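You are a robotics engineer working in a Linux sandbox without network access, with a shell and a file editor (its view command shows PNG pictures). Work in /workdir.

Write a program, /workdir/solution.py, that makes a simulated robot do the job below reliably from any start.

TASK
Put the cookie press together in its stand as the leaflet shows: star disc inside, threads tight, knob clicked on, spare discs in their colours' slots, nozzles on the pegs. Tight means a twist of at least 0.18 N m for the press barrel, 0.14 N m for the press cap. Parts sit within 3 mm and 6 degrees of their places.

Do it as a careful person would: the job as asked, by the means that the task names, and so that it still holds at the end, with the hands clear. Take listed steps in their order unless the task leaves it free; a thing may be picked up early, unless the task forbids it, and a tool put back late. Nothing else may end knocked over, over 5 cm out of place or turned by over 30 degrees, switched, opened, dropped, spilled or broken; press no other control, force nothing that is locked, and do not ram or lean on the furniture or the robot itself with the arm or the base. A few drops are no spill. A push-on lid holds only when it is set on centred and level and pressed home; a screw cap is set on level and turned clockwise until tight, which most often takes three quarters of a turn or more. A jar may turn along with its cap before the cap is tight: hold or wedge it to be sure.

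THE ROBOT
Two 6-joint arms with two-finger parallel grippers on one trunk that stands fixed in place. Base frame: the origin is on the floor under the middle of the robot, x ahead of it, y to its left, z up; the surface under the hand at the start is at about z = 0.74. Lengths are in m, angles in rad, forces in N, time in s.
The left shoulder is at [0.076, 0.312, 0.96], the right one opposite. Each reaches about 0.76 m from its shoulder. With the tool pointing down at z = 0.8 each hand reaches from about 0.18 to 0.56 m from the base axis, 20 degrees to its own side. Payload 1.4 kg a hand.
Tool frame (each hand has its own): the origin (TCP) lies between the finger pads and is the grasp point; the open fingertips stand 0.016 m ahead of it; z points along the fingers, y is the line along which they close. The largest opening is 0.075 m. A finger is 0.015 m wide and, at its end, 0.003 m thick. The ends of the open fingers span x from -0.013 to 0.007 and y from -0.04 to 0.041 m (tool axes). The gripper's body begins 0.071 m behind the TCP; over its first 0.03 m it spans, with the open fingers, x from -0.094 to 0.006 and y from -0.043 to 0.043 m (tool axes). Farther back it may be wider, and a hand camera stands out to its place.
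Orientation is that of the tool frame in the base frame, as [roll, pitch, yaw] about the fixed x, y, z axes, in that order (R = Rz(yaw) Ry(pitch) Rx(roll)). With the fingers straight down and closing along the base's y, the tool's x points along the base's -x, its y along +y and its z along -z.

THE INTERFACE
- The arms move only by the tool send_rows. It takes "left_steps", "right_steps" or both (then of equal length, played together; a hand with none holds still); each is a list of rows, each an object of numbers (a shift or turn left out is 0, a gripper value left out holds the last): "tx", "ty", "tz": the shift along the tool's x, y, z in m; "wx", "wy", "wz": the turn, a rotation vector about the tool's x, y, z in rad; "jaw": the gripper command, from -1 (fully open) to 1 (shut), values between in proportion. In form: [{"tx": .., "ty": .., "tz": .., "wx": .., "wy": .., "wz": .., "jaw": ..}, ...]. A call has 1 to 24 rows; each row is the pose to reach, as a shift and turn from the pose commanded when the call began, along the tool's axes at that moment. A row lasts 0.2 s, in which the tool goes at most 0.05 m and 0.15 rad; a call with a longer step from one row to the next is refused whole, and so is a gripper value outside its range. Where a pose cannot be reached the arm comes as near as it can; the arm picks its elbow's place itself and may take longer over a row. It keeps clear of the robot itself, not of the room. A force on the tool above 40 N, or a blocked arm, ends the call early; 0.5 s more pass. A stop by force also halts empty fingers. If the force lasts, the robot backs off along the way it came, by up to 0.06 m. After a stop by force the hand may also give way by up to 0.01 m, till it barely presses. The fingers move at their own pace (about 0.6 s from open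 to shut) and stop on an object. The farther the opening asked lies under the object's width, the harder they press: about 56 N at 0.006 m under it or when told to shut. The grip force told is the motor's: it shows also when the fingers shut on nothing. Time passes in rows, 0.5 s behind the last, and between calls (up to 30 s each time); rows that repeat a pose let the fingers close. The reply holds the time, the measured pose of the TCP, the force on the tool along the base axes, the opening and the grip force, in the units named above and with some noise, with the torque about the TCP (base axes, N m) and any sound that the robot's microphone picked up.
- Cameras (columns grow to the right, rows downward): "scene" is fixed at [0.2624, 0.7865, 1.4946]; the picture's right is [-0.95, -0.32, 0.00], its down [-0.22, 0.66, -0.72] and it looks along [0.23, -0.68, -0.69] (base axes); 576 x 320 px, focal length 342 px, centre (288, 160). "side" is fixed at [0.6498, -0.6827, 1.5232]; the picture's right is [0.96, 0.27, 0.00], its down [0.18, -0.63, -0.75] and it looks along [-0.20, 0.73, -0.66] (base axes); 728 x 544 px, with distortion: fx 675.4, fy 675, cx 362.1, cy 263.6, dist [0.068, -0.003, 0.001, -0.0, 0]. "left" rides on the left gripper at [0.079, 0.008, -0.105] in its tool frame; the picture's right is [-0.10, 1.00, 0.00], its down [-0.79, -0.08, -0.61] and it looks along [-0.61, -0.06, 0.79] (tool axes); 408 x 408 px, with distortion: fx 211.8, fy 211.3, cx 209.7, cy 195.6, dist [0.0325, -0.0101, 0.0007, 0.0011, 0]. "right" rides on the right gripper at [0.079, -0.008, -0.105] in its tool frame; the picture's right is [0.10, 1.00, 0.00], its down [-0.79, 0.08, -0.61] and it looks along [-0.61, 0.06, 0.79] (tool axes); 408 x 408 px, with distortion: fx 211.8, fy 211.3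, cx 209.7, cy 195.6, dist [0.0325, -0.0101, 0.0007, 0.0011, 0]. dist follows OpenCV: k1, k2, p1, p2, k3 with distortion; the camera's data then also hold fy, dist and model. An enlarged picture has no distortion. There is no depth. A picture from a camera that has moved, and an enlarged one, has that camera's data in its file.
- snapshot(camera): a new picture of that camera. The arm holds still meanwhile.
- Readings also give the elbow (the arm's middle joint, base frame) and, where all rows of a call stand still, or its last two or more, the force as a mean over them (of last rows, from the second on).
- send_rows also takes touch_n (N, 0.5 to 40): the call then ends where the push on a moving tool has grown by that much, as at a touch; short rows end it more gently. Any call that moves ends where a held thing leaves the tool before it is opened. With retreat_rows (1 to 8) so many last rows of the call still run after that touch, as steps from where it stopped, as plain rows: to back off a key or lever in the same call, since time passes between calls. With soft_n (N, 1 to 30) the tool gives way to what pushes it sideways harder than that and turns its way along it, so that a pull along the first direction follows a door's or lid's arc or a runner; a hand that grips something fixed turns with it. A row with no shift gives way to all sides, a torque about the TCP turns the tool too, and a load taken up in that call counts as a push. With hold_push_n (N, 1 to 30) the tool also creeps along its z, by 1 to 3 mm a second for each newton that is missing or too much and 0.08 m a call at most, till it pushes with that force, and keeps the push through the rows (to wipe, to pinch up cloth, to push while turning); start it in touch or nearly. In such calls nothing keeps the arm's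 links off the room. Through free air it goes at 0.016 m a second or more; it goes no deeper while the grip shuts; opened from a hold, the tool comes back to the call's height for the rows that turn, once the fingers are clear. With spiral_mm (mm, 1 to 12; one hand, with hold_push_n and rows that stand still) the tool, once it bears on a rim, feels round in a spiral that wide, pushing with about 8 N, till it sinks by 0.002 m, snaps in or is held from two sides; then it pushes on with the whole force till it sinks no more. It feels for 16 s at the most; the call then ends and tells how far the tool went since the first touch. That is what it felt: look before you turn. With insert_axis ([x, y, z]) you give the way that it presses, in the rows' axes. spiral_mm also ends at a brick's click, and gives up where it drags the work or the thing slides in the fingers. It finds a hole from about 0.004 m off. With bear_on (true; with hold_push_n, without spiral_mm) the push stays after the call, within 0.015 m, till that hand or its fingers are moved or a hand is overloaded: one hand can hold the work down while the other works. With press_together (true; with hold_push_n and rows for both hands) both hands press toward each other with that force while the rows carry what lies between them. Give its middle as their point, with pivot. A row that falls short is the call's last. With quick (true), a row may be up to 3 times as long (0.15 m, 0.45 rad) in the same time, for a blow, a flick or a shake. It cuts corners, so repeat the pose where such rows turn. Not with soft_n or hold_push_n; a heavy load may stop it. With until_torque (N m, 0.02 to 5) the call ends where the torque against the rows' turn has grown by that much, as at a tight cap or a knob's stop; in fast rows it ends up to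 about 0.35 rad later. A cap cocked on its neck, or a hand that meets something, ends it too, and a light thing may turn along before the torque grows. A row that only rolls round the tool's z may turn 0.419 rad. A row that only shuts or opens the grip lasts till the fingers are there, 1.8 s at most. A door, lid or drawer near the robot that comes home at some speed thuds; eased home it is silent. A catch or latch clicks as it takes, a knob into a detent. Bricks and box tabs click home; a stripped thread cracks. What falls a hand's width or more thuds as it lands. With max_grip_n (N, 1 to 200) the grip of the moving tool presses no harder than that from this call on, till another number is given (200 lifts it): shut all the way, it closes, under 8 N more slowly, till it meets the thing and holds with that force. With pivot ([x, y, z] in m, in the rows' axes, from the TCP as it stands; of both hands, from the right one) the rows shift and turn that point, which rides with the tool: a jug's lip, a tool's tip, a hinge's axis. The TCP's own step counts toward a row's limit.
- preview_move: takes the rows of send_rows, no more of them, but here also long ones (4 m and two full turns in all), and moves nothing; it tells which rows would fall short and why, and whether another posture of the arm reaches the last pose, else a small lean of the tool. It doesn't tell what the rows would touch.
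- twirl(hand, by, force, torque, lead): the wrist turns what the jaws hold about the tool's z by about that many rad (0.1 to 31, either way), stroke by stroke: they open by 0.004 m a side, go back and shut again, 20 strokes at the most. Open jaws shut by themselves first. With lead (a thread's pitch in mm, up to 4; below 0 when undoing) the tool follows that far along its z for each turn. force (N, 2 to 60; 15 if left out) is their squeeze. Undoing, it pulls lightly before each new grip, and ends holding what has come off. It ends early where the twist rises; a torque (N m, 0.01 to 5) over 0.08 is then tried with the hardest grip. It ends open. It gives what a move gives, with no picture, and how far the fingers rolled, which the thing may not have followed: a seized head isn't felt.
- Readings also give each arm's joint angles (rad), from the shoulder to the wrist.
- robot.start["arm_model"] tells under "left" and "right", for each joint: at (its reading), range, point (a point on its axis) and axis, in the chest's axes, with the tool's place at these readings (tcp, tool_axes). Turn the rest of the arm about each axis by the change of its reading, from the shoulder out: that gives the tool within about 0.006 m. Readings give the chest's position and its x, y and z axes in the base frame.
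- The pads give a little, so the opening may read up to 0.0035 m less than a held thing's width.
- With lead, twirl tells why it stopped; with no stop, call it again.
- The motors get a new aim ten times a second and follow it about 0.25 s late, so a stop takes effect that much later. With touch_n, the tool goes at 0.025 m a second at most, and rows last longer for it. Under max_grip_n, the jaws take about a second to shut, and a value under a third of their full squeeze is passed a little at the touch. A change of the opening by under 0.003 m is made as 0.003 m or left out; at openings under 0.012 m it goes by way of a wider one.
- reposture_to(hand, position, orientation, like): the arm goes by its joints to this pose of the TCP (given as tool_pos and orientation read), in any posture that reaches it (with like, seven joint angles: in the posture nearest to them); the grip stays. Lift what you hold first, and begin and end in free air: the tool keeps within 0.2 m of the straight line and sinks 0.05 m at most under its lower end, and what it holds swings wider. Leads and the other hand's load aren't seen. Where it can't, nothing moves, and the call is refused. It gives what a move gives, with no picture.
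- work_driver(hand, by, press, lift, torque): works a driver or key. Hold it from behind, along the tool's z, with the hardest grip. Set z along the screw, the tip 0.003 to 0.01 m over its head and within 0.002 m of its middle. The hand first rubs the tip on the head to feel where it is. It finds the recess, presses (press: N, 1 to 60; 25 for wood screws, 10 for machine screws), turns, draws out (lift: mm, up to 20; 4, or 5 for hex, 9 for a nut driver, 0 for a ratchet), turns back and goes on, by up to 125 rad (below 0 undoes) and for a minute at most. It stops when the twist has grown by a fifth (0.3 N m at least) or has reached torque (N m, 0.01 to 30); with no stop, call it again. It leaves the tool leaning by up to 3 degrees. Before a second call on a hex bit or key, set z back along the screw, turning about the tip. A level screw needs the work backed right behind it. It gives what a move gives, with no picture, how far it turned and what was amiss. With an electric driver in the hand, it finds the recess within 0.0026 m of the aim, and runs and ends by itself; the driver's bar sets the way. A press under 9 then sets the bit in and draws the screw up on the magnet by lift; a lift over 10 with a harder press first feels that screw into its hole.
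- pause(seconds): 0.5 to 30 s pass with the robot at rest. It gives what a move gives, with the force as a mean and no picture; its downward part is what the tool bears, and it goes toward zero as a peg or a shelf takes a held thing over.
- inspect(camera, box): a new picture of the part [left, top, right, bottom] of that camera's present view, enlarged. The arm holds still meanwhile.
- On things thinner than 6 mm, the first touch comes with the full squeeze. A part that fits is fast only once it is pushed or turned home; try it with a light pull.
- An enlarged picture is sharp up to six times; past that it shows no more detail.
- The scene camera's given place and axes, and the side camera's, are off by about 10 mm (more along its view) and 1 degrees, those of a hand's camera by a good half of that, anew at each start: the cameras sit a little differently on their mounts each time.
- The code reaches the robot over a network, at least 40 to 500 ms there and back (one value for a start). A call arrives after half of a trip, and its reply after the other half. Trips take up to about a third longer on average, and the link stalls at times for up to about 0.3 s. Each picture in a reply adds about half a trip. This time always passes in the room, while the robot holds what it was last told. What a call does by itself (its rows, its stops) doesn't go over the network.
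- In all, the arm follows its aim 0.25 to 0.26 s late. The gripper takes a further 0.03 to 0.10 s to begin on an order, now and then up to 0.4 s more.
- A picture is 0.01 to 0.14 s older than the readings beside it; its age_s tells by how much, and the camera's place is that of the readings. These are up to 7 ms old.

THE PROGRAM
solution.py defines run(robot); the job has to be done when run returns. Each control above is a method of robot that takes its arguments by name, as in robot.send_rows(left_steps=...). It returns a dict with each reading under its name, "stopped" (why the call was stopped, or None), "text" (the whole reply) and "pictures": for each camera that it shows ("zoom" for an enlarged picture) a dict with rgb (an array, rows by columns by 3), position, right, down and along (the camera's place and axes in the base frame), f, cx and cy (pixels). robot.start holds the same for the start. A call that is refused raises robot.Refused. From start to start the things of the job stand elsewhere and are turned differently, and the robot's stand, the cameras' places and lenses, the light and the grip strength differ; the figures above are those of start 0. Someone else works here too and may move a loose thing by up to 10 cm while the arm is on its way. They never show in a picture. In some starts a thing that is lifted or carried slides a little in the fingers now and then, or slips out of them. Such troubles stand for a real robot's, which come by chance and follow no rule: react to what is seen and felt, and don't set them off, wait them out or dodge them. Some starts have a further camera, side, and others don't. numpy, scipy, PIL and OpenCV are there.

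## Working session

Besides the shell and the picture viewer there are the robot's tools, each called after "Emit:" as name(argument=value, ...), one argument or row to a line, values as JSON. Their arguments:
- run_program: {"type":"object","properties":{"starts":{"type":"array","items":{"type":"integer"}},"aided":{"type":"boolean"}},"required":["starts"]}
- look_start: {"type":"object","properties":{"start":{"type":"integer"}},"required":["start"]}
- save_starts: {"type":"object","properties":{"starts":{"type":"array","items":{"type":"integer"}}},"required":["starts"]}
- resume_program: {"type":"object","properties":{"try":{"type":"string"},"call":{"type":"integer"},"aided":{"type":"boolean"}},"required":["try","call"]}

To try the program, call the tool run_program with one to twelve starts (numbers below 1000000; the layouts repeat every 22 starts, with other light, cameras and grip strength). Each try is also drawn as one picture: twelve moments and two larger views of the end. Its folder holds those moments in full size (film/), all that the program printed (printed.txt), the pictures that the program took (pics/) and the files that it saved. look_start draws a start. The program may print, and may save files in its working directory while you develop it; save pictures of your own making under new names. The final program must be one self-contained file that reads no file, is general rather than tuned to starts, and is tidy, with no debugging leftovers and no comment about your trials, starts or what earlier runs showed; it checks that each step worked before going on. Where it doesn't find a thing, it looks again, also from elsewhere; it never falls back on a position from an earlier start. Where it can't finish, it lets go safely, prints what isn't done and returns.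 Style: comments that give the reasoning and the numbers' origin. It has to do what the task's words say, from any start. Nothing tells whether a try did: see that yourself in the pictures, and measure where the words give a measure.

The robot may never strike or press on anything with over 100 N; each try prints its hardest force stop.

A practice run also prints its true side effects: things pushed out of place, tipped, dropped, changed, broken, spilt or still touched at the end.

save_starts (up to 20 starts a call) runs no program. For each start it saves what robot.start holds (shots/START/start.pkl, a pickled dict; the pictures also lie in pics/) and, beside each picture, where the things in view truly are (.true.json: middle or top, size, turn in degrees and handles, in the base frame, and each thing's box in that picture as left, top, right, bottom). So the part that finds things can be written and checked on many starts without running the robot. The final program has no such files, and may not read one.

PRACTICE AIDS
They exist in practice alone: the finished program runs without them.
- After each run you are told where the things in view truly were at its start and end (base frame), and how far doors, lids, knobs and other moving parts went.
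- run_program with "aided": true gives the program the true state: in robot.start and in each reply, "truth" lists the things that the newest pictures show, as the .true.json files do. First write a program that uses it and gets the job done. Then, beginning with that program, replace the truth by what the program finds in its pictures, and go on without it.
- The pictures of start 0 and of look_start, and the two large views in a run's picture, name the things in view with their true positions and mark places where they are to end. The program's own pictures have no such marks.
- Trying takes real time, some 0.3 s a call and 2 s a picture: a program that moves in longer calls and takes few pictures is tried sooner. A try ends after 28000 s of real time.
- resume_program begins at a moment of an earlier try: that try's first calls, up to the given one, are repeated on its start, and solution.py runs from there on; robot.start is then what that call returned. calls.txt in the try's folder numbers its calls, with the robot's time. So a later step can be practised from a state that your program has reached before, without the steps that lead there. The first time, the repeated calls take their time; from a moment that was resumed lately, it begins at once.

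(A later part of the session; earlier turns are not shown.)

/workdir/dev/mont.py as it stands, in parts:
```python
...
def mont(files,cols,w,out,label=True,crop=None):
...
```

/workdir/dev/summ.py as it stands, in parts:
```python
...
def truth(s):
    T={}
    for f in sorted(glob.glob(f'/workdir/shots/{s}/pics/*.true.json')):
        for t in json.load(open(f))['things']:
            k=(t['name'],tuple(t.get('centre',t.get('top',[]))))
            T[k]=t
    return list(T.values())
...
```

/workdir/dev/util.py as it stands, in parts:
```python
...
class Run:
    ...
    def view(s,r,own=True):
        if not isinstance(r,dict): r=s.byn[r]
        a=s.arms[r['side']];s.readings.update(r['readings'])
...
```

```bash
cd /workdir && cat src/30_arm.py
```

```text
# --------------------------------------------------------------------------
# The arms.
# --------------------------------------------------------------------------

JOINTS = [0, 1, 3, 4, 5, 6]  # the readings hold a dummy third joint
# Link lengths as in robot.start["arm_model"], with the arm stretched ahead.
SHOULDER, UPPER_ARM, FOREARM, WRIST = 0.02, 0.264, (0.245, 0.06), 0.0741
FLANGE = shift(0.1662, 0, -0.044) @ ry(np.pi / 2)
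STIFFNESS = np.array([80.0, 80, 80, 10, 10, 10])  # N m/rad: force read per lag
OPEN = 0.075


def finger_shape(side):
    """A finger about its pad: a 12 mm tip that widens backward and thickens."""
    sections = [(16, -7, 0, 2.5), (-12, -34, 0, 7), (-40, -62, 1, 19), (-54, -96, 2, 27), (-78, -96, 2, 30)]
    rings = [[(x, side * y, z) for x in (6.5, back) for y in (inner, outer)]
             for z, back, inner, outer in sections]
    return Shape([Solid(a + b) for a, b in zip(rings, rings[1:])])


def finger_outline(width):
    """Both fingers' silhouette as the hand's own camera sees it."""
    corners = np.array([(6, 24, -50), (6, 6.5, -12), (6, 2, 16), (6, 0, 16), (-6, 0, 16), (-45, 1, -24)])
    rows = []
    for side in (-1, 1):
        line = (corners + (0, width / MM / 2, 0)) * (1, side, 1)
        for a, b, count in zip(line, line[1:], (10, 14, 4, 8, 16)):
            points = strew(a, b, np.linalg.norm(b - a) / count)
            rows.append(edge_rows(points, unit(b - a), np.eye(3)[0], np.eye(3)[0]))
    return Shape([prism(rectangle(1, 1), 0, 1)], rows)


FINGERS = {side: finger_shape(side) for side in (-1, 1)}
PALM = Shape([prism(rectangle(102, 92, -45), -96, -68), turned([(31, -205), (31, -96)], x=-44),
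              prism(rectangle(24, 36, -85), -115, -96),
              prism(rectangle(90, 26, 30), -127, -114),  # the camera's stalk
              Solid([(85 + x, y, -115 + z) for x, z in polygon(21, 8) for y in (-23, 23)])])
WRIST_MOTOR = Shape([turned([(34, 30), (34, 100)], x=74), prism(rectangle(80, 76, 5), -36, 75)])
FOREARM_TUBE = Shape([Solid([(x, y, z + dz) for x, z in ((-30, 0), (60, 60), (245, 60))
                             for y, dz in polygon(38, 8)])])
UPPER_TUBE = Shape([turned([(45, 0), (45, 300)])])


class Kinematics:
    """Where a hand truly is, given its joint readings.

    The readings are off by a shift and turn of the arm's foot, an offset in
    each joint and the links' sag; the camera sits a little off on its mount.
    `errors` holds all these; they are fitted to sightings of the stand.
    """

    DOUBT = np.r_[spread(15, 15, 0.5, 0.5), np.array([1.5, 2, 2, 4, 4, 5]) * DEG,
                  np.full(4, 0.6 * DEG), spread(0.4, 0.4, 0.5, 0.5)]

    def __init__(self, model, chest, mount):
        self.mount = mount  # the camera in the tool's frame
        self.foot = shift(*model["point"][0][:2]) @ shift(*chest)
        self.sense = np.sign(model["axis"][0][2])  # the arms mirror each other
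        self.limits = np.array(model["range"])[JOINTS]
        self.set_errors(np.zeros(len(self.DOUBT)))

    def set_errors(self, errors):
        self.errors = errors
        self.base = nudge(self.foot, errors[:6]) @ inverse(self.foot)
        self.skew = nudge(np.eye(4), errors[16:])

    def chain(self, q):
        """Frames of the upper arm, forearm, wrist and tool, as they are read."""
        q = np.moveaxis(q, -1, 0)
        upper = self.foot @ rz(self.sense * q[0]) @ shift(SHOULDER) @ ry(q[1])
        fore = upper @ shift(z=UPPER_ARM) @ ry(q[2] - np.pi / 2)
        wrist = fore @ shift(FOREARM[0], 0, FOREARM[1]) @ ry(q[3])
        tool = wrist @ shift(WRIST) @ rz(self.sense * (np.pi / 2 - q[4])) @ rx(self.sense * q[5]) @ FLANGE
        return upper, fore, wrist, tool

    def unchain(self, tool):
        """The readings, elbow up, at which the tool is read at a pose, or NaN."""
        hand = inverse(self.foot) @ tool @ inverse(FLANGE)
        x, y, z = np.moveaxis(hand[..., :3, 3], -1, 0)
        slew = np.arctan2(y, x)
        hand = rz(-slew) @ hand
        pitch = np.arctan2(-hand[..., 2, 0], hand[..., 0, 0])
        out, up = np.hypot(x, y) - SHOULDER - WRIST * np.cos(pitch), z + WRIST * np.sin(pitch)
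        forearm = np.hypot(*FOREARM)
        cosine = (out ** 2 + up ** 2 - UPPER_ARM ** 2 - forearm ** 2) / (2 * UPPER_ARM * forearm)
        bend = np.arccos(np.where(np.abs(cosine) < 1, cosine, np.nan))
        shoulder = np.arctan2(out, up) - np.arctan2(forearm * np.sin(bend), UPPER_ARM + forearm * np.cos(bend))
        elbow = bend + np.arctan2(FOREARM[1], FOREARM[0])
        return np.stack([self.sense * slew, shoulder, elbow, pitch - shoulder - elbow + np.pi / 2,
                         np.pi / 2 - self.sense * np.arcsin(hand[..., 1, 0].clip(-1, 1)),
                         self.sense * np.arctan2(-hand[..., 1, 2], hand[..., 1, 1])], axis=-1)

    def joint_errors(self, q):
        """Offsets, and sag in proportion to the weight's lever about each joint."""
        fore = q[..., 1] + q[..., 2] - np.pi / 2
        pitch = fore + q[..., 3]
        hand = np.cos(pitch) * (0.6 + 0.4 * np.sin(q[..., 4]))
        elbow = 0.78 * np.cos(fore - 0.24) + 0.22 * hand
        shoulder = np.sin(q[..., 1]) + 0.7 * elbow
        sideways = np.sin(pitch) * np.cos(q[..., 4])
        levers = np.stack([0 * hand, shoulder - 1, elbow - 0.8, hand - 0.4, sideways, 0 * hand], axis=-1)
        return self.errors[6:12] + levers * np.r_[0, self.errors[12:16], 0]

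    def links(self, q):
        return [self.base @ frame for frame in self.chain(q + self.joint_errors(q))]

    def tool(self, q):
        return self.links(q)[-1]

    def camera(self, q):
        return self.tool(q) @ self.skew @ self.mount

    def solve(self, tool):
        """The readings at which the tool truly has a pose, or NaN."""
        true = q = self.unchain(inverse(self.base) @ tool)
        for _ in range(3):
            q = true - self.joint_errors(q)
        return q

    def slack(self, q):
        """Angle left to the nearest joint limit or to a stretched elbow."""
        room = np.minimum(q - self.limits[:, 0], self.limits[:, 1] - q).min(-1)
        # The elbow is straight at 0.24 rad; the wrist locks at its fifth joint's ends.
        room = np.minimum(room, np.minimum(q[..., 2] - 0.5, 1.3 - np.abs(q[..., 4] - np.pi / 2)))
        return np.nan_to_num(room, nan=-1.0)

    def jacobian(self, q, point=(0, 0, 0), as_read=False):
        postures = q + np.vstack([np.zeros(6), 1e-5 * np.eye(6)])
        poses = (self.chain(postures)[-1] if as_read else self.tool(postures)) @ shift(*point)
        return step_between(poses[0], poses[1:]).T * 1e5


def camera_pose(picture):
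    pose = shift(*picture["position"])
    pose[:3, :3] = Rotation.from_matrix(np.c_[picture["right"], picture["down"], picture["along"]]).as_matrix()
    return pose


class Arm:
    """One arm: its readings, its moves and its camera."""

    def __init__(self, robot, side, readings):
        self.robot, self.side, self.readings = robot, side, readings
        self.picture = robot.start["pictures"][side]
        mount = inverse(self.read_pose) @ camera_pose(self.picture)
        self.model = Kinematics(robot.start["arm_model"][side], readings["chest position"], mount)
        self.home = self.q
        self.aim = self.q  # the joint angles last commanded
        self.aim_known = False
        # How far friction keeps each joint behind its aim, going down and up.
        self.band = np.outer([-1, 1], [0.22, 0.7, 0.5, 0.35, 0.3, 0.3]) * DEG
        self.band_weight = np.full((2, 6), 3)
        self.lag = np.zeros(6)  # where each joint stands within its band
        self.held = None  # a Thing, its pose in the tool's frame

    def reading(self, name):
        return np.array(self.readings[f"{self.side}_{name}"], float)

    def call(self, control, **arguments):
        reply = getattr(self.robot, control)(**arguments)
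        self.readings.update(reply)
        return reply

    @property
    def read_pose(self):
        pose = shift(*self.reading("tool_pos"))
        pose[:3, :3] = Rotation.from_euler("xyz", self.reading("orientation")).as_matrix()
        return pose

    @property
    def q(self):
        """Joint angles; the tool's position is read more finely than they are."""
        coarse = self.reading("joint angles")[JOINTS]
        rates = self.model.jacobian(coarse, as_read=True)[:3]
        miss = self.reading("tool_pos") - self.model.chain(coarse)[-1][:3, 3]
        return coarse + rates.T @ np.linalg.solve(rates @ rates.T + 0.03 * np.eye(3), miss)

    @property
    def tool(self):
        return self.model.tool(self.q)

    @property
    def width(self):
        return float(self.reading("gripper_width"))

    @property
    def load(self):
        """The held part, in the base frame."""
        return self.held.at(self.tool @ self.held.pose)

    def body(self, q=None, width=None):
        """The arm's links as things, the fingers first."""
        upper, fore, wrist, tool = self.model.links(self.q if q is None else q)
        width = self.width if width is None else width
        return [*(Thing("finger", FINGERS[side], tool @ shift(y=side * width / 2)) for side in (-1, 1)),
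                Thing("palm", PALM, tool), Thing("wrist", WRIST_MOTOR, wrist),
                Thing("forearm", FOREARM_TUBE, fore), Thing("upper arm", UPPER_TUBE, upper)]

    def clearance(self, postures, width, obstacles, held=None):
        """Room about the arm in each posture, beyond what its shapes may be off by."""
        _, fore, wrist, tool = self.model.links(postures)
        groups = [(tool, FINGERS[side], shift(y=side * width / 2), 0) for side in (-1, 1)]
        groups += [(tool, PALM, np.eye(4), 3 * MM), (wrist, WRIST_MOTOR, np.eye(4), 8 * MM),
                   (fore, FOREARM_TUBE, np.eye(4), 8 * MM)]
        groups += [(tool, held.shape, held.pose, 0)] if held else []
        return np.min([room_about(shape, frames @ pose, obstacles) - allowance
                       for frames, shape, pose, allowance in groups], axis=0)

    def send(self, aims, width=None, **options):
        """Command one set of joint angles per row. Returns the last reply."""
        for first in range(0, len(aims), 24):
            batch = np.array(aims[first:first + 24])
            poses = inverse(self.model.chain(self.aim)[-1]) @ self.model.chain(batch)[-1]
            rows = [dict(zip(("tx", "ty", "tz", "wx", "wy", "wz"), step))
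                    for step in step_between(np.eye(4), poses).tolist()]
            if width is not None:
                for row in rows:
                    row["jaw"] = float(np.clip(1 - 2 * width / OPEN, -1, 1))
            lead_before = self.aim - self.q
            reply = self.call("send_rows", **{f"{self.side}_steps": rows}, **options)
            self.aim = batch[-1]
            self.lag = (self.lag + self.aim - self.q - lead_before).clip(*self.band)
            if "out of reach" in reply["text"]:
                reply["stopped"] = reply["stopped"] or "out of reach"
            if reply["stopped"]:
                self.aim, self.aim_known = self.q, False
                break
        return reply

    def pin_aim(self):
        """Rows count from the commanded pose, so after a stop set it outright."""
        if not self.aim_known:
            aim = self.q
            pose = self.model.chain(aim)[-1]
            self.call("reposture_to", hand=self.side, position=pose[:3, 3].tolist(),
                      orientation=Rotation.from_matrix(pose[:3, :3]).as_euler("xyz").tolist(),
                      like=np.insert(aim, 2, 0).tolist())
            self.aim, self.aim_known, self.lag = aim, True, np.zeros(6)

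    def paced(self, corners, stride):
        """Rows along a joint path, none longer than `stride` (or 3 rad per metre of it)."""
        fine = np.vstack([corners[:1], *(np.linspace(a, b, 21)[1:] for a, b in zip(corners, corners[1:]))])
        tools = self.model.chain(fine)[-1]
        steps = step_between(tools[:-1], tools[1:])
        lengths = np.max([np.linalg.norm(steps[:, :3], axis=1), np.linalg.norm(steps[:, 3:], axis=1) / 3,
                          np.abs(np.diff(fine, axis=0)).max(1) / 4], axis=0)
        run = np.r_[0, np.cumsum(lengths + 1e-9)]
        # The soft arm swings after a sudden stop, so the last rows get shorter.
        strides = [min(stride, 4 * MM)]
        while sum(strides) < run[-1]:
            strides.insert(0, min(stride, 2.5 * strides[0]))
        marks = np.cumsum(strides) * run[-1] / sum(strides)
        return np.stack([np.interp(marks, run, joint) for joint in fine.T], axis=1)

    def lead(self, change):
        """How far ahead each joint has to be aimed to make a change."""
        share = np.clip(change / (0.1 * DEG), -1, 1)
        return self.band.mean(0) + share * (self.band[1] - self.band[0]) / 2

    def follow(self, corners, stride, width=None):
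        """Run along a joint path through free air, and learn the friction from it."""
        self.pin_aim()
        changes = np.diff(corners, axis=0)
        reply = self.send(self.paced(np.vstack([self.aim, corners[1:] + self.lead(changes)]), stride), width)
        if reply["stopped"]:
            raise Setback(f"the {self.side} arm was stopped: {reply['stopped']}")
        for joint in np.flatnonzero(np.abs(changes[-1]) > 3 * DEG):
            entry = int(changes[-1, joint] > 0), joint
            self.band_weight[entry] = min(self.band_weight[entry] + 1, 10)
            self.band[entry] += ((self.aim - self.q)[joint] - self.band[entry]) / self.band_weight[entry]
        self.lag = self.lead(changes[-1])

    def glide(self, offset, point, stride=4 * MM, **options):
        """Move a point of the hand by an offset, commanding no turn.

        Commands are resolved to about half a degree, so that any turn jolts
        the joints by millimetres; a plain shift is good to half a millimetre.
        """
        self.pin_aim()
        rates = self.model.jacobian(self.q, point)[:3]
        per_shift = np.linalg.inv(self.model.jacobian(self.aim, as_read=True))[:, :3]
        command = np.array(offset, float)
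        for _ in range(60):  # grow the command till it has taken up the friction's slack
            lag = self.lag + per_shift @ command
            command += 0.5 * (offset - rates @ (lag - lag.clip(*self.band)))
        command = offset + 0.8 * (command - offset)  # better short than past
        count = int(np.linalg.norm(command) / stride) + 2
        steps = np.outer(1 - (1 - np.arange(1, count + 1) / count) ** 1.5, np.r_[command, 0, 0, 0])
        aims = self.model.unchain(nudge(self.model.chain(self.aim)[-1], steps))
        if np.isnan(aims).any():
            raise Setback(f"the {self.side} arm is stretched out")
        return self.send(aims, **options)

    def settle(self, goal, point=(0, 0, 0), across=0.7 * MM, height=1.2 * MM, tries=4):
        """Bring a point of the hand to where it is at a goal pose."""
        for _ in range(tries):
            miss = carry(goal, point) - carry(self.tool, point)
            note("  settle", miss / MM)
            if np.hypot(*miss[:2]) < across and abs(miss[2]) < height:
                break
            self.glide(miss, point)

    def look(self, points=None, margin=0.0, box=None, others=()):
        """An enlarged picture about some points, or of a box of pixels."""
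        whole = View(self.picture, self.model.camera(self.q))
        if box is None:
            pixels = whole.project(points).clip(0, whole.size)
            half = np.ptp(pixels, axis=0).max() / 2 + margin * whole.scale(points.mean(0))
            half = np.clip(half, whole.size[0] / 10, whole.size[0] / 2.2)
            middle = ((pixels.min(0) + pixels.max(0)) / 2).clip(half, whole.size - half)
            box = np.r_[middle - half, middle + half].clip(0, whole.size[0])
        reply = self.robot.inspect(camera=self.side, box=[float(edge) for edge in box])
        return View(reply["pictures"]["zoom"], whole.pose, [*self.body()[:2], self.palm_front(), *others])

    def panorama(self, others):
        """The half of the picture that the fingers leave free, from eight enlarged tiles."""
        size = len(self.picture["rgb"])
        tile = 0.28 * size
        tiles = [self.look(box=(x, y, x + tile, y + tile), others=others)
                 for y in (0, 0.85 * tile) for x in np.linspace(0, 0.999 * size - tile, 4)]
        return stitch(tiles)

    def palm_front(self):
        return Thing("palm", Shape(PALM.solids[:2]), self.tool)
```

```bash
cd /workdir && cat src/40_bench.py src/45_calibration.py dev/hooks.py dev/util.py dev/m1.py dev/build.py
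```

```text
# --------------------------------------------------------------------------
# The bench: what stands where, and how the arms get about in it.
# --------------------------------------------------------------------------

TRUNK = Thing("trunk", Shape([prism(rectangle(350, 900, -25), 0, 170), turned([(60, 170), (60, 900)])]),
              shift(z=TABLE))
# Until the parts are found, the hands keep above the tallest (the plunger on its board).
UNEXPLORED = Thing("unexplored", Shape([prism(rectangle(700, 1600, 650), 0, 140),
                                        prism(rectangle(300, 1600, 830), 0, 400)]), shift(z=TABLE))
TRANSIT_MARGIN = 18 * MM  # a moving hand trails its aim by about a centimetre


def joint_distance(a, b):
    """About how far the hand travels, in metres."""
    return np.linalg.norm((a - b) * (0.5, 0.5, 0.4, 0.25, 0.17, 0.1), axis=-1)


def cheapest_path(costs, passable, patience):
    """Cheapest way from node 0 to node 1; edges are checked only when needed."""
    checked = set()
    for _ in range(patience):
        totals, before = dijkstra(costs, indices=0, return_predecessors=True)
        if np.isinf(totals[1]):
            break
        path = [1]
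        while path[0] != 0:
            path.insert(0, before[path[0]])
        for edge in sorted(set(zip(path, path[1:])) - checked, key=lambda edge: min(edge)):
            if not passable(*edge):
                costs[edge] = costs[edge[::-1]] = np.inf
                break
            checked.add(edge)
        else:
            return path
    return None


class Bench:
    def __init__(self, robot):
        readings = dict(robot.start)
        self.arms = [Arm(robot, side, readings) for side in ("left", "right")]
        self.things = {"unexplored": UNEXPLORED}
        self.random = np.random.default_rng(0)

    def other(self, arm):
        return self.arms[arm is self.arms[0]]

    def around(self, *names):
        """All things but the named ones."""
        return [thing for name, thing in self.things.items() if name not in names]

    def obstacles(self, arm, *names):
        other = self.other(arm)
        return [*self.around(*names), TRUNK, *other.body(), *([other.load] if other.held else [])]

    def route(self, arm, goal, width):
        """Corners of a free joint path; the detours raise the hand at the shoulder."""
        ends = np.array([arm.q, goal])
        obstacles = self.obstacles(arm)
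        room = arm.clearance(ends, width, obstacles, arm.held)

        def passable(i, j):
            line = np.linspace(nodes[i], nodes[j], int(joint_distance(nodes[i], nodes[j]) / 0.012) + 3)
            # Near its ends, a path need not have more room than they have.
            wanted = (room - 1 * MM + 0.15 * joint_distance(line[:, None], ends)).min(1).clip(None, TRANSIT_MARGIN)
            return all((arm.clearance(line[k::3], width, obstacles, arm.held) >= wanted[k::3]).all()
                       for k in (1, 2, 0))

        raised = np.vstack([ends - lift * np.eye(6)[1] for lift in (0.1, 0.22, 0.4)])
        for extra in (0, 12, 30):
            scattered = self.random.choice(raised, extra) + self.random.normal(0, 0.25, (extra, 6))
            nodes = np.vstack([raised, scattered, arm.home])
            fit = (arm.model.slack(nodes) > 0) & (arm.clearance(nodes, width, obstacles, arm.held) > 5 * MM)
            nodes = np.vstack([ends, nodes[fit]])
            path = cheapest_path(joint_distance(nodes[:, None], nodes) + 0.02, passable, 40 + 3 * extra)
            if path:
                return nodes[path]
        raise Setback(f"no free way for the {arm.side} arm")

    def go(self, arm, goal, width=None):
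        """Move an arm through free air, opening or narrowing its fingers on the way."""
        if joint_distance(arm.q, goal) > 3 * MM or width is not None:
            arm.follow(self.route(arm, goal, max(arm.width, width or 0)), 0.045, width)

    def park(self, arm):
        if joint_distance(arm.q, arm.home) > 0.03:
            self.go(arm, arm.home)

    def viewpoints(self, arm, point, near, far, count=3000):
        """Postures in which a point lies in the half of the picture that the fingers leave free."""
        uniform = self.random.uniform
        cameras = (shift(*point) @ rz(uniform(-np.pi, np.pi, count)) @ ry(uniform(5, 55, count) * DEG)
                   @ shift(z=uniform(near, far, count)) @ rx(np.pi) @ rz(uniform(-np.pi, np.pi, count))
                   @ rx(-uniform(18, 26, count) * DEG) @ ry(uniform(-12, 12, count) * DEG))
        postures = arm.model.solve(cameras @ inverse(arm.model.mount))
        postures = postures[arm.model.slack(postures) > 0.08]
        return postures[arm.clearance(postures, OPEN, self.obstacles(arm), arm.held) > TRANSIT_MARGIN]


# --------------------------------------------------------------------------
# Calibration. The readings are off by degrees and the fits are good to half
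# a millimetre, so each arm is measured against the stand before it works.
# --------------------------------------------------------------------------

class Calibration:
    def __init__(self, bench):
        self.bench = bench
        self.sightings = {arm: [] for arm in bench.arms}

    def find_mount(self, arm):
        """Place the camera by the look of its own fingers."""
        fingers = Thing("fingers", finger_outline(arm.width), arm.tool)
        view = arm.look(carry(arm.tool, fingers.shape.edges[:, :3]), 8 * MM)
        view.blockers = []
        found = match([view], fingers, spread(5, 5, 0.5, 0.5))
        note("mount", arm.side, found.score, step_between(np.eye(4), inverse(arm.tool) @ found.thing.pose) / spread(1, 1, 1, 1))
        if found.score > 0.55:
            arm.model.mount = inverse(arm.model.skew) @ inverse(found.thing.pose) @ view.pose
        return found.score > 0.55

    def add(self, arm, view, found):
        """Keep the stand's pose as the camera saw it, and how sure that is."""
        seen = inverse(view.pose) @ found.thing.pose @ shift(*STAND.middle)
        axes = np.kron(np.eye(2), view.pose[:3, :3])
        doubt = np.linalg.inv(axes.T @ found.information @ axes + np.diag(spread(20, 20, 5, 5) ** -2))
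        # The model leaves about 0.4 mm and 0.1 degrees at the camera unexplained.
        lever = np.eye(6)
        lever[:3, 3:] = np.cross(seen[:3, 3], np.eye(3))
        doubt += lever * spread(0.4, 0.4, 0.1, 0.1) ** 2 @ lever.T
        self.sightings[arm].append((arm.q, seen, np.linalg.inv(np.linalg.cholesky(doubt))))

    def misfits(self, arm):
        if not self.sightings[arm]:
            return np.zeros((0, 6))
        q, seen, weight = map(np.array, zip(*self.sightings[arm]))
        expected = inverse(arm.model.camera(q)) @ self.bench.things["stand"].pose @ shift(*STAND.middle)
        return np.einsum("nij,nj->ni", weight, step_between(seen, expected))

    def fit(self):
        """Both arms' errors and the stand's place on the table, from all sightings."""
        arms, stand = self.bench.arms, self.bench.things["stand"]

        def residuals(guess):
            stand.pose = shift(*guess[:2] * 0.01, TABLE) @ rz(guess[2] * DEG)
            for arm, errors in zip(arms, guess[3:].reshape(2, -1)):
                arm.model.set_errors(errors * Kinematics.DOUBT)
            misfits = np.vstack([self.misfits(arm) for arm in arms])
            # A sighting that is far off was a false match, and counts less.
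            return np.r_[guess[3:], (misfits / (1 + dot(misfits, misfits)[:, None] / 25) ** 0.35).ravel()]

        guess = np.r_[stand.pose[:2, 3] / 0.01, heading(stand.pose) / DEG,
                      np.ravel([arm.model.errors / Kinematics.DOUBT for arm in arms])]
        residuals(least_squares(residuals, guess, method="lm", xtol=1e-4, ftol=1e-4).x)

    def sight(self, arm):
        """Look at the stand from where the arm is."""
        stand = self.bench.things["stand"]
        unsure = len(self.sightings[arm]) < 4
        view = arm.look(stand.corners, (35 if unsure else 12) * MM, others=self.bench.other(arm).body())
        found = match([view], stand, spread(20, 12, 4, 5) if unsure else spread(6, 5, 1.5, 2))
        found = match([view], found.thing, spread(3, 3, 2, 1))
        note("sight", arm.side, found.score, found.count, step_between(stand.pose, found.thing.pose) / spread(1, 1, 1, 1))
        if found.score > 0.45 and found.count > 150:
            self.add(arm, view, found)
            self.fit()

    def measure(self, arm, views=10):
        """Sight the stand from postures that differ as much as possible."""
        choice = self.bench.viewpoints(arm, self.bench.things["stand"].middle, 0.24, 0.45)
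        tour = [arm.q]
        for _ in range(views):
            tour.append(choice[np.linalg.norm(choice[:, None] - tour, axis=2).min(1).argmax()])
        while tour:
            self.bench.go(arm, tour.pop(joint_distance(np.array(tour), arm.q).argmin()))
            self.sight(arm)
        note("misfits", np.linalg.norm(self.misfits(arm), axis=1), arm.model.errors / np.r_[spread(1, 1, 1, 1), np.full(10, DEG), spread(1, 1, 1, 1)])


import pickle, time, traceback
np.set_printoptions(precision=3,suppress=True,linewidth=200)
class _Rec:
    def __init__(s,r):
        s.r=r;s.start=r.start;s.Refused=r.Refused;s.log=[];s.views=[];s.n=0;s.t=r.start.get('t',0);s.truth=r.start.get('truth');s.simreal=0
    def __getattr__(s,name):
        def f(**k):
            s.n+=1;t=time.time();o=getattr(s.r,name)(**k);s.simreal+=time.time()-t;s.t=o.get('t',s.t)
            if o.get('truth'): s.truth=o['truth']
            s.log.append((s.n,name,k,{a:b for a,b in o.items() if a!='pictures'}))
            if name!='inspect':
                ex=[l for l in o['text'].split('\n') if not l.startswith(('t:','left_','right_','chest','left joints allow','right joints allow'))]
                if ex: note('   <<',name,' | '.join(ex))
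            return o
        return f
_R=None;_F=None;_T0=time.time()
def note(*a):
    print(f'[{_R.n} {_R.t:.0f}s]',*[round(float(x),4) if isinstance(x,(float,np.floating)) else x for x in a],file=_F,flush=True)
_look=Arm.look;_pan=Arm.panorama
def _look2(self,*a,**k):
    v=_look(self,*a,**k)
    return v if 'box' in k else _keep(self,v)
Arm.panorama=lambda self,*a:_keep(self,_pan(self,*a))
def _keep(self,v):
    _R.views.append(dict(n=_R.n,side=self.side,q=self.q,width=self.width,pose=v.pose,mount=self.model.mount.copy(),rgb=cv2.imencode('.png',v.rgb)[1],f=v.focal,c=v.centre+.5,tag=globals().get('TAG'),errors=self.model.errors.copy(),truth=_R.log[-1][3].get('truth'),held=(self.held.name,self.held.pose.copy()) if self.held else None,readings={a:b for a,b in self.readings.items() if a.startswith(('left_','right_','chest'))}))
    return v
Arm.look=_look2
def wrap(f):
    def g(robot):
        global _R,_F
        _R=_Rec(robot);_F=open('log.txt','w')
        try: f(_R)
        except Exception:
            note(traceback.format_exc());print(traceback.format_exc()[-600:])
        finally:
            note('real',round(time.time()-_T0),'in calls',round(_R.simreal))
            pickle.dump(dict(log=_R.log,views=_R.views,start=robot.start,extra=globals().get('EXTRA')),open('log.pkl','wb'))
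    return g
import sys,os,glob,json,pickle,time
sys.path.insert(0,'/workdir/dev')
os.system('python3 /workdir/dev/build.py')
import lib
from lib import *
from mont import mont
from summ import truth
np.set_printoptions(precision=3,suppress=True,linewidth=200)
def picture(f):
    c={k:(np.array(v) if isinstance(v,list) else v) for k,v in json.load(open(f[:-4]+'.json')).items()}
    im=cv2.imread(f)[...,::-1]
    if 'dist' in c:
        K=np.array([[c['f'],0,c['cx']-.5],[0,c.get('fy',c['f']),c['cy']-.5],[0,0,1]]);K2=K.copy();K2[1,1]=c['f']
        m=cv2.initUndistortRectifyMap(K,c['dist'].astype(float),None,K2,im.shape[1::-1],cv2.CV_32FC1);im=cv2.remap(im,*m,cv2.INTER_CUBIC,borderMode=cv2.BORDER_REPLICATE)
    c['rgb']=im;return c
def draw(v,things,k=2,others=(),gamma=.8,crop=None):
    im=cv2.resize((255*(v.rgb[...,::-1]/255.)**gamma).astype(np.uint8),None,fx=k,fy=k,interpolation=cv2.INTER_CUBIC)
    for t in things:
        for u in Trace(v,t,[o for o in others if o is not t]).pixels: cv2.circle(im,tuple(np.round(((u+.5)*k-.5)*16).astype(int)),18,(255,0,255),-1,cv2.LINE_AA,4)
    if crop is not None:
        u=(v.project(things[0].middle)*k).astype(int);r=int(crop*v.scale(things[0].middle)*k);im=cv2.getRectSubPix(im,(2*r,2*r),(float(u[0]),float(u[1])))
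    return im
def rundir(n): return glob.glob(f'/workdir/runs/{int(n):03d}_*')[0]
class Fake:
    class Refused(Exception): pass
    def __init__(s,start): s.start=start
class Run:
    def __init__(s,n):
        s.dir=rundir(n);s.__dict__.update(pickle.load(open(s.dir+'/log.pkl','rb')));s.no=int(s.dir.split('start')[-1].split('_')[0])
        s.readings=dict(s.start);s.arms={h:Arm(Fake(s.start),h,s.readings) for h in('left','right')};s.byn={v['n']:v for v in s.views}
    def view(s,r,own=True):
        if not isinstance(r,dict): r=s.byn[r]
        a=s.arms[r['side']];s.readings.update(r['readings'])
        if own: a.model.set_errors(r['errors']);a.model.mount=r['mount']
        v=View(dict(rgb=cv2.imdecode(r['rgb'],1),f=r['f'],cx=r['c'][0],cy=r['c'][1]),a.model.camera(a.q),[*a.body()[:2],a.palm_front()]);v.rec=r;v.arm=a;return v
import sys;sys.path.insert(0,'/workdir/dev')
from summ import truth as saved_truth
EXTRA={}
def layout(robot):
    st=[t for t in robot.start['truth'] if 'stand' in t['name']][0]
    for s in range(22):
        T=saved_truth(s);u=[t for t in T if 'stand' in t['name']][0]
        if np.allclose(u['centre'],st['centre'],atol=.002): return T
def run(robot):
    global TAG
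    T=layout(robot);EXTRA['T']=T
    st=[t for t in T if 'stand' in t['name']][0]
    b=Bench(robot);b.things['stand']=Thing('stand',STAND,shift(*st['centre'][:2],TABLE)@rz(st['yaw']*DEG))
    c=Calibration(b)
    for a in b.arms:
        sg=1 if a.side=='left' else -1
        TAG='mount';c.find_mount(a)
        for y in (.48,.12):
            cam=shift(.19,sg*y,1.14)@ry(-57*DEG)@rz(np.pi/2)@rx(np.pi)
            q=a.model.solve(cam@inverse(a.model.mount));note('survey',q,a.model.slack(q))
            b.go(a,q,0.);TAG="pan";a.panorama(b.other(a).body())
        TAG='cal';c.measure(a)
        note('stand',b.things['stand'].pose[:3,3],heading(b.things['stand'].pose)/DEG,st)
        for k in range(12):
            q0=a.q;tool=a.tool;d=b.random.normal(size=6)*spread(*([10,10,2,2] if k<6 else [1,1,.3,.3]))
            g=a.model.solve(nudge(tool,d))
            if a.model.slack(g)<=0: continue
            o=[]
            for i in range(3):
                a.settle(g,0.0001,1);o.append(step_between(a.tool,a.model.tool(g))[:3]*1000)
            note('settle',d[:3]*1000,*[x.round(1) for x in o],((g-a.q)/DEG).round(2))
        note(a.lag/DEG)
        for t in T:
            if 'size' not in t or t['size'][0]>.1 or (t['centre'][1]>st['centre'][1])!=(sg>0): continue
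            p=np.array(t['centre']);ch=b.viewpoints(a,p,.2,.33,8000)
            if not len(ch): note('no view',t['name']);continue
            e=a.model.camera(ch)[:,:3,3]-p;el=unit(e)[:,2]
            for i in (el.argmin(),el.argmax()):
                b.go(a,ch[i]);TAG=(t['name'],t['centre']);a.look(p[None],max(t['size'])/2+.02)
        b.park(a)
    EXTRA['sight']={a.side:c.sightings[a] for a in b.arms};EXTRA['stand']=b.things['stand'].pose
"""build.py [final | <devmain file>]: concatenate src into solution.py"""
import glob,sys
src=''.join(open(f).read() for f in sorted(glob.glob('/workdir/src/*.py')))
open('/workdir/dev/lib.py','w').write(src+'\n\ndef note(*a,**k): pass\n')
if len(sys.argv)>1:
    if sys.argv[1]=='final':
        out=''.join(l for l in src.splitlines(True) if not l.strip().startswith('note(')).rstrip()+'\n'
    else:
        out=src+'\n'+open('/workdir/dev/hooks.py').read()+'\n'+open(sys.argv[1]).read()+'\nrun=wrap(run)\n'
    open('/workdir/solution.py','w').write(out)
```

```bash
cd /workdir/dev && cat mont.py summ.py && cat > t10.py <<'E'
from util import *
r=Run(10)
for v in r.views: print(v['n'],v['side'],v['tag'],cv2.imdecode(v['rgb'],1).shape,round(v['f']))
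for t in truth(2): print(t)
E
python3 t10.py | cut -c1-260
```

```text
import sys,cv2,numpy as np
def mont(files,cols,w,out,label=True,crop=None):
    ims=[]
    for f in files:
        im=cv2.imread(f) if isinstance(f,str) else f
        if crop: im=im[crop[1]:crop[3],crop[0]:crop[2]]
        im=cv2.resize(im,(w,int(round(im.shape[0]*w/im.shape[1]))),interpolation=cv2.INTER_AREA if w<im.shape[1] else cv2.INTER_CUBIC)
        if label and isinstance(f,str): cv2.putText(im,f.split('/')[-1][:-4],(3,12),0,0.4,(0,255,255),1)
        ims.append(im)
    h=max(i.shape[0] for i in ims)
    ims=[np.pad(i,((0,h-i.shape[0]),(0,0),(0,0))) for i in ims]
    while len(ims)%cols: ims.append(ims[0]*0)
    cv2.imwrite(out,np.vstack([np.hstack(ims[i:i+cols]) for i in range(0,len(ims),cols)]))
if __name__=='__main__':
    mont(sys.argv[3:],int(sys.argv[1]),int(sys.argv[2]),'/workdir/dev/m.png')
import json,glob,pickle,sys
def truth(s):
    T={}
    for f in sorted(glob.glob(f'/workdir/shots/{s}/pics/*.true.json')):
        for t in json.load(open(f))['things']:
            k=(t['name'],tuple(t.get('centre',t.get('top',[]))))
            T[k]=t
    return list(T.values())
if __name__=='__main__':
  for s in range(int(sys.argv[1]),int(sys.argv[2])):
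    d=pickle.load(open(f'shots/{s}/start.pkl','rb'))
    T=truth(s)
    o=[]
    for t in sorted(T,key=lambda t:t['name']):
        n=t['name'].replace('press ','').replace('cookie ','').replace('six-sided ','').replace('icing nozzle','nz').replace(' disc','').replace('plain drying ','')
        c=t.get('centre')
        o.append(f"{n}({c[0]*100:.0f},{c[1]*100:.0f}"+(f",y{t['yaw']:.0f}" if n in('stand','barrel','bar','board') else '')+(f",t{t['tilt']:.0f}" if t.get('tilt',0) and n not in ('bar','heart','flower') else '')+")")
    print(s,'side' in d,' '.join(o))
1 left mount (408, 408, 3) 286
11 left pan (744, 1445, 3) 771
20 left pan (744, 1445, 3) 771
21 left cal (408, 408, 3) 463
23 left cal (408, 408, 3) 308
26 left cal (408, 408, 3) 465
28 left cal (408, 408, 3) 435
30 left cal (408, 408, 3) 558
32 left cal (408, 408, 3) 606
34 left cal (408, 408, 3) 384
36 left cal (408, 408, 3) 386
38 left cal (408, 408, 3) 499
40 left cal (408, 408, 3) 483
43 left cal (408, 408, 3) 459
81 left ('six-sided press ring', [0.473, 0.301, 0.76]) (408, 408, 3) 1062
83 left ('six-sided press ring', [0.473, 0.301, 0.76]) (408, 408, 3) 1061
85 left ('icing nozzle', [0.48, 0.369, 0.771]) (408, 408, 3) 1062
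87 left ('icing nozzle', [0.48, 0.369, 0.771]) (408, 408, 3) 1061
89 left ('icing nozzle', [0.58, 0.34, 0.771]) (408, 408, 3) 1063
91 left ('icing nozzle', [0.58, 0.34, 0.771]) (408, 408, 3) 1062
93 left ('icing nozzle', [0.525, 0.404, 0.771]) (408, 408, 3) 1063
95 left ('icing nozzle', [0.525, 0.404, 0.771]) (408, 408, 3) 1063
97 left ('press barrel', [0.622, 0.409, 0.774]) (408, 408, 3) 956
99 left ('press barrel', [0.622, 0.409, 0.774]) (408, 408, 3) 858
101 left ('press cap', [0.583, 0.272, 0.758]) (408, 408, 3) 1063
103 left ('press cap', [0.583, 0.272, 0.758]) (408, 408, 3) 1061
105 right mount (408, 408, 3) 284
115 right pan (744, 1445, 3) 771
124 right pan (744, 1445, 3) 771
125 right cal (408, 408, 3) 470
127 right cal (408, 408, 3) 420
129 right cal (408, 408, 3) 418
131 right cal (408, 408, 3) 494
133 right cal (408, 408, 3) 494
135 right cal (408, 408, 3) 480
138 right cal (408, 408, 3) 570
140 right cal (408, 408, 3) 556
142 right cal (408, 408, 3) 448
145 right cal (408, 408, 3) 410
147 right cal (408, 408, 3) 414
185 right ('star disc', [0.451, -0.26, 0.761]) (408, 408, 3) 1062
187 right ('star disc', [0.451, -0.26, 0.761]) (408, 408, 3) 1065
189 right ('heart disc', [0.501, -0.264, 0.773]) (408, 408, 3) 1063
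191 right ('heart disc', [0.501, -0.264, 0.773]) (408, 408, 3) 1063
193 right ('flower disc', [0.58, -0.275, 0.773]) (408, 408, 3) 1063
195 right ('flower disc', [0.58, -0.275, 0.773]) (408, 408, 3) 1062
197 right ('bar disc', [0.541, -0.269, 0.773]) (408, 408, 3) 1062
199 right ('bar disc', [0.541, -0.269, 0.773]) (408, 408, 3) 1062
201 right ('press plunger', [0.624, -0.146, 0.806]) (408, 408, 3) 698
203 right ('press plunger', [0.624, -0.146, 0.806]) (408, 408, 3) 623
205 right ('press knob', [0.614, -0.302, 0.763]) (408, 408, 3) 1064
207 right ('press knob', [0.614, -0.302, 0.763]) (408, 408, 3) 1066
{'name': 'cookie press stand', 'centre': [0.438, 0.05, 0.756], 'size': [0.26, 0.11, 0.032], 'yaw': 15.0, 'tilt': 0, 'foot_top_z': [0.74, 0.772], 'box': [355, 236, 433, 392]}
{'name': 'six-sided press ring', 'centre': [0.473, 0.301, 0.76], 'size': [0.067, 0.058, 0.02], 'yaw': 95.0, 'tilt': 0, 'foot_top_z': [0.75, 0.77], 'box': [230, 241, 271, 278]}
{'name': 'star disc', 'centre': [0.451, -0.26, 0.761], 'size': [0.047, 0.047, 0.002], 'yaw': 102.0, 'tilt': 0, 'foot_top_z': [0.76, 0.762], 'box': [570, 325, 601, 354]}
{'name': 'heart disc', 'centre': [0.501, -0.264, 0.773], 'size': [0.047, 0.047, 0.002], 'yaw': 82.0, 'tilt': 90, 'foot_top_z': [0.747, 0.8], 'box': [578, 301, 609, 315]}
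{'name': 'flower disc', 'centre': [0.58, -0.275, 0.773], 'size': [0.047, 0.047, 0.002], 'yaw': 82.0, 'tilt': 90, 'foot_top_z': [0.747, 0.8], 'box': [589, 257, 619, 272]}
{'name': 'bar disc', 'centre': [0.541, -0.269, 0.773], 'size': [0.047, 0.047, 0.002], 'yaw': 82.0, 'tilt': 90, 'foot_top_z': [0.747, 0.8], 'box': [584, 279, 614, 294]}
{'name': 'press plunger', 'centre': [0.624, -0.146, 0.806], 'size': [0.041, 0.041, 0.113], 'yaw': 73.0, 'tilt': 0, 'foot_top_z': [0.75, 0.863], 'box': [513, 200, 544, 243]}
{'name': 'icing nozzle', 'centre': [0.48, 0.369, 0.771], 'size': [0.025, 0.024, 0.042], 'yaw': -22.0, 'tilt': 0, 'foot_top_z': [0.75, 0.792], 'box': [204, 238, 221, 257]}
{'name': 'icing nozzle', 'centre': [0.58, 0.34, 0.771], 'size': [0.025, 0.024, 0.042], 'yaw': 65.0, 'tilt': 0, 'foot_top_z': [0.75, 0.792], 'box': [237, 188, 253, 209]}
{'name': 'icing nozzle', 'centre': [0.525, 0.404, 0.771], 'size': [0.025, 0.024, 0.042], 'yaw': 83.0, 'tilt': 0, 'foot_top_z': [0.75, 0.792], 'box': [192, 210, 209, 230]}
{'name': 'press barrel', 'centre': [0.622, 0.409, 0.774], 'size': [0.048, 0.048, 0.085], 'yaw': 163.0, 'tilt': 90, 'foot_top_z': [0.75, 0.798], 'box': [185, 151, 239, 184]}
{'name': 'press cap', 'centre': [0.583, 0.272, 0.758], 'size': [0.058, 0.058, 0.017], 'yaw': -86.0, 'tilt': 0, 'foot_top_z': [0.75, 0.767], 'box': [267, 189, 301, 223]}
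{'name': 'press knob', 'centre': [0.614, -0.302, 0.763], 'size': [0.038, 0.038, 0.026], 'yaw': 90.0, 'tilt': 0, 'foot_top_z': [0.75, 0.776], 'box': [609, 240, 634, 263]}
{'name': 'plain drying board', 'centre': [0.537, 0.352, 0.745], 'size': [0.21, 0.21, 0.01], 'yaw': -97.0, 'tilt': 0, 'foot_top_z': [0.74, 0.75], 'box': [151, 167, 310, 296]}
{'name': 'striped tea towel', 'centre': [0.57, -0.43, 0.763], 'corners': [[0.439, -0.458, 0.741], [0.414, -0.519, 0.741], [0.689, -0.426, 0.755], [0.68, -0.37, 0.749]], 'top_z': 0.805, 'own_corners': [[0.57, -0.462, 0.741], [0.68, -0.37, 0.749], [0.567, -0.375
{'name': 'slotted drying board', 'centre': [0.528, -0.212, 0.752], 'size': [0.21, 0.21, 0.024], 'yaw': -98.0, 'tilt': 0, 'foot_top_z': [0.74, 0.764], 'box': [478, 219, 635, 373]}
```

View /workdir/dev/m.png

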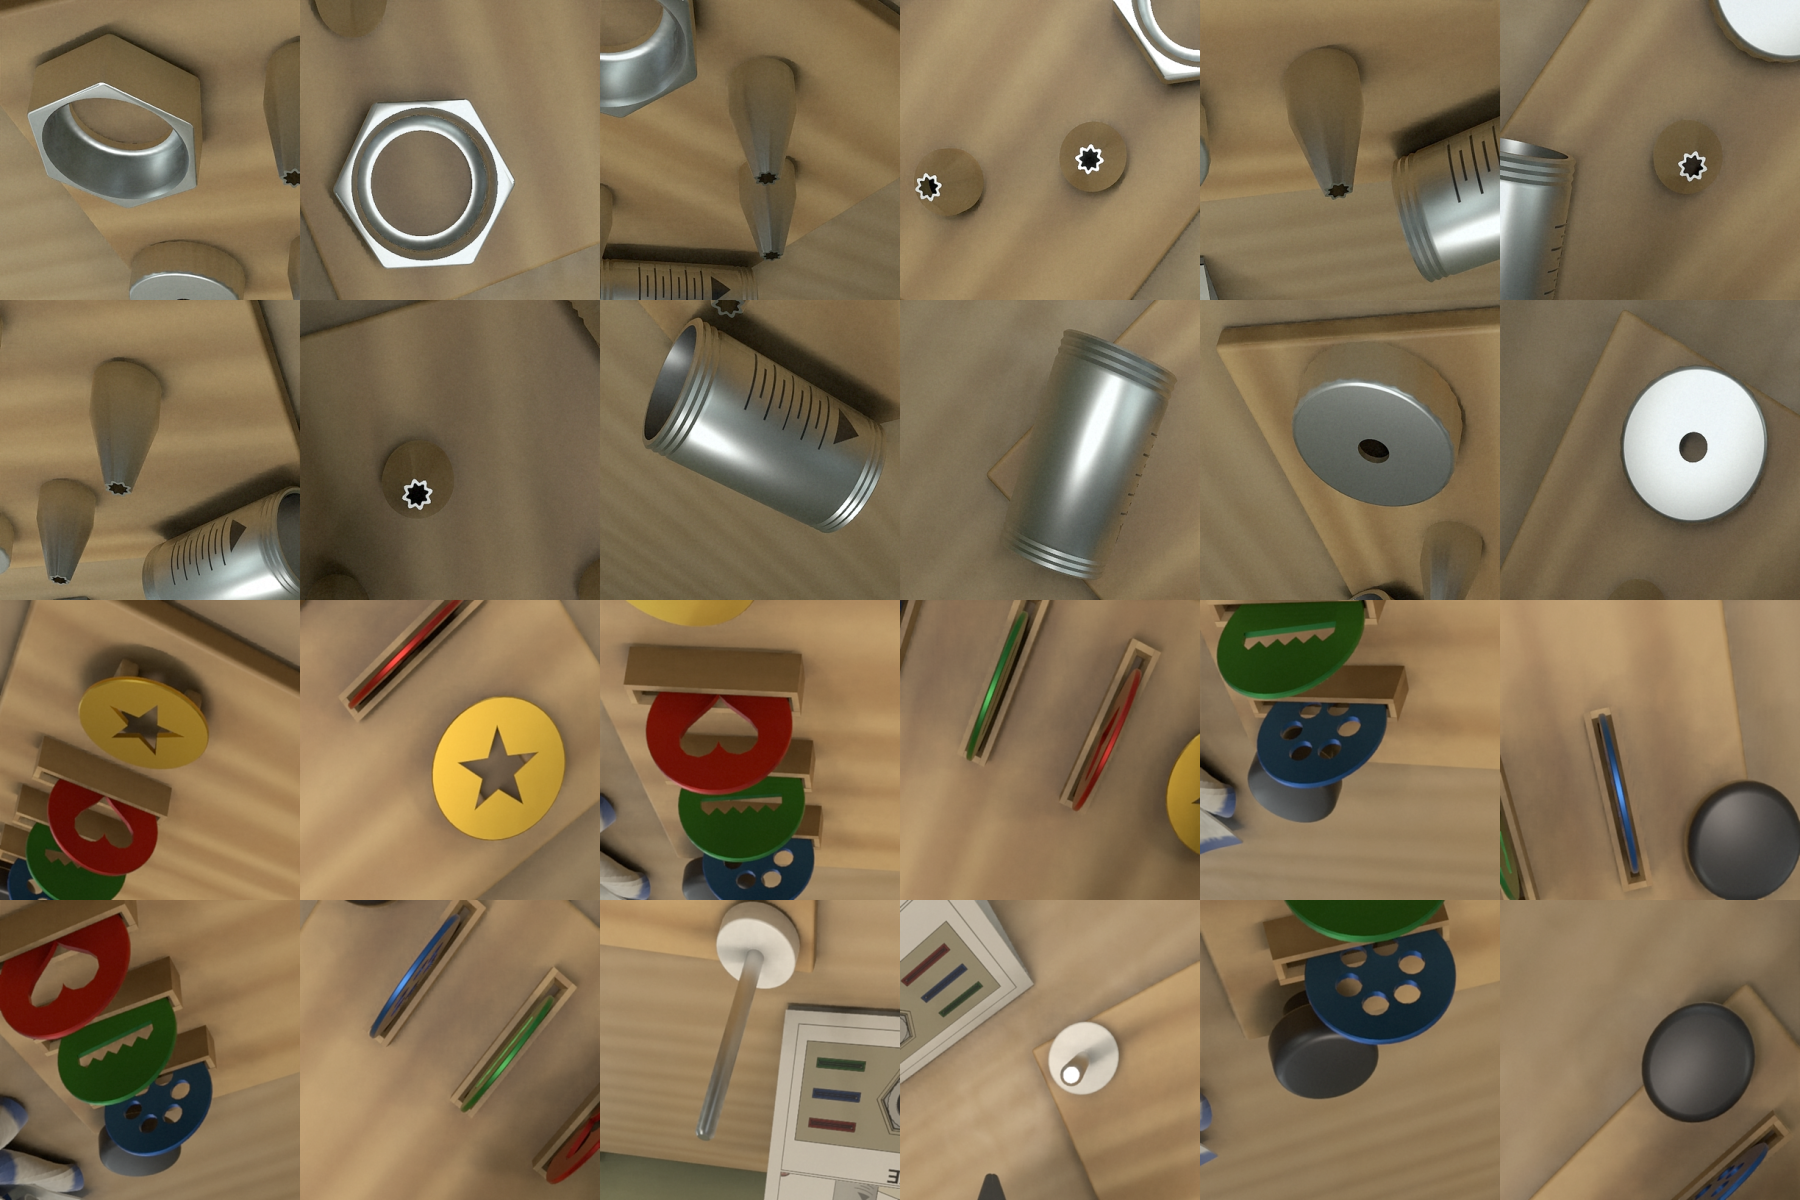

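```bash
cd /workdir/dev && cat > t10.py <<'E'
from util import *
r=Run(10)
mont([r.view(n).rgb[...,::-1].copy() for n in (11,20,124,115)],2,1000,'m.png')
E
python3 t10.py
```

```text
(no output)
```

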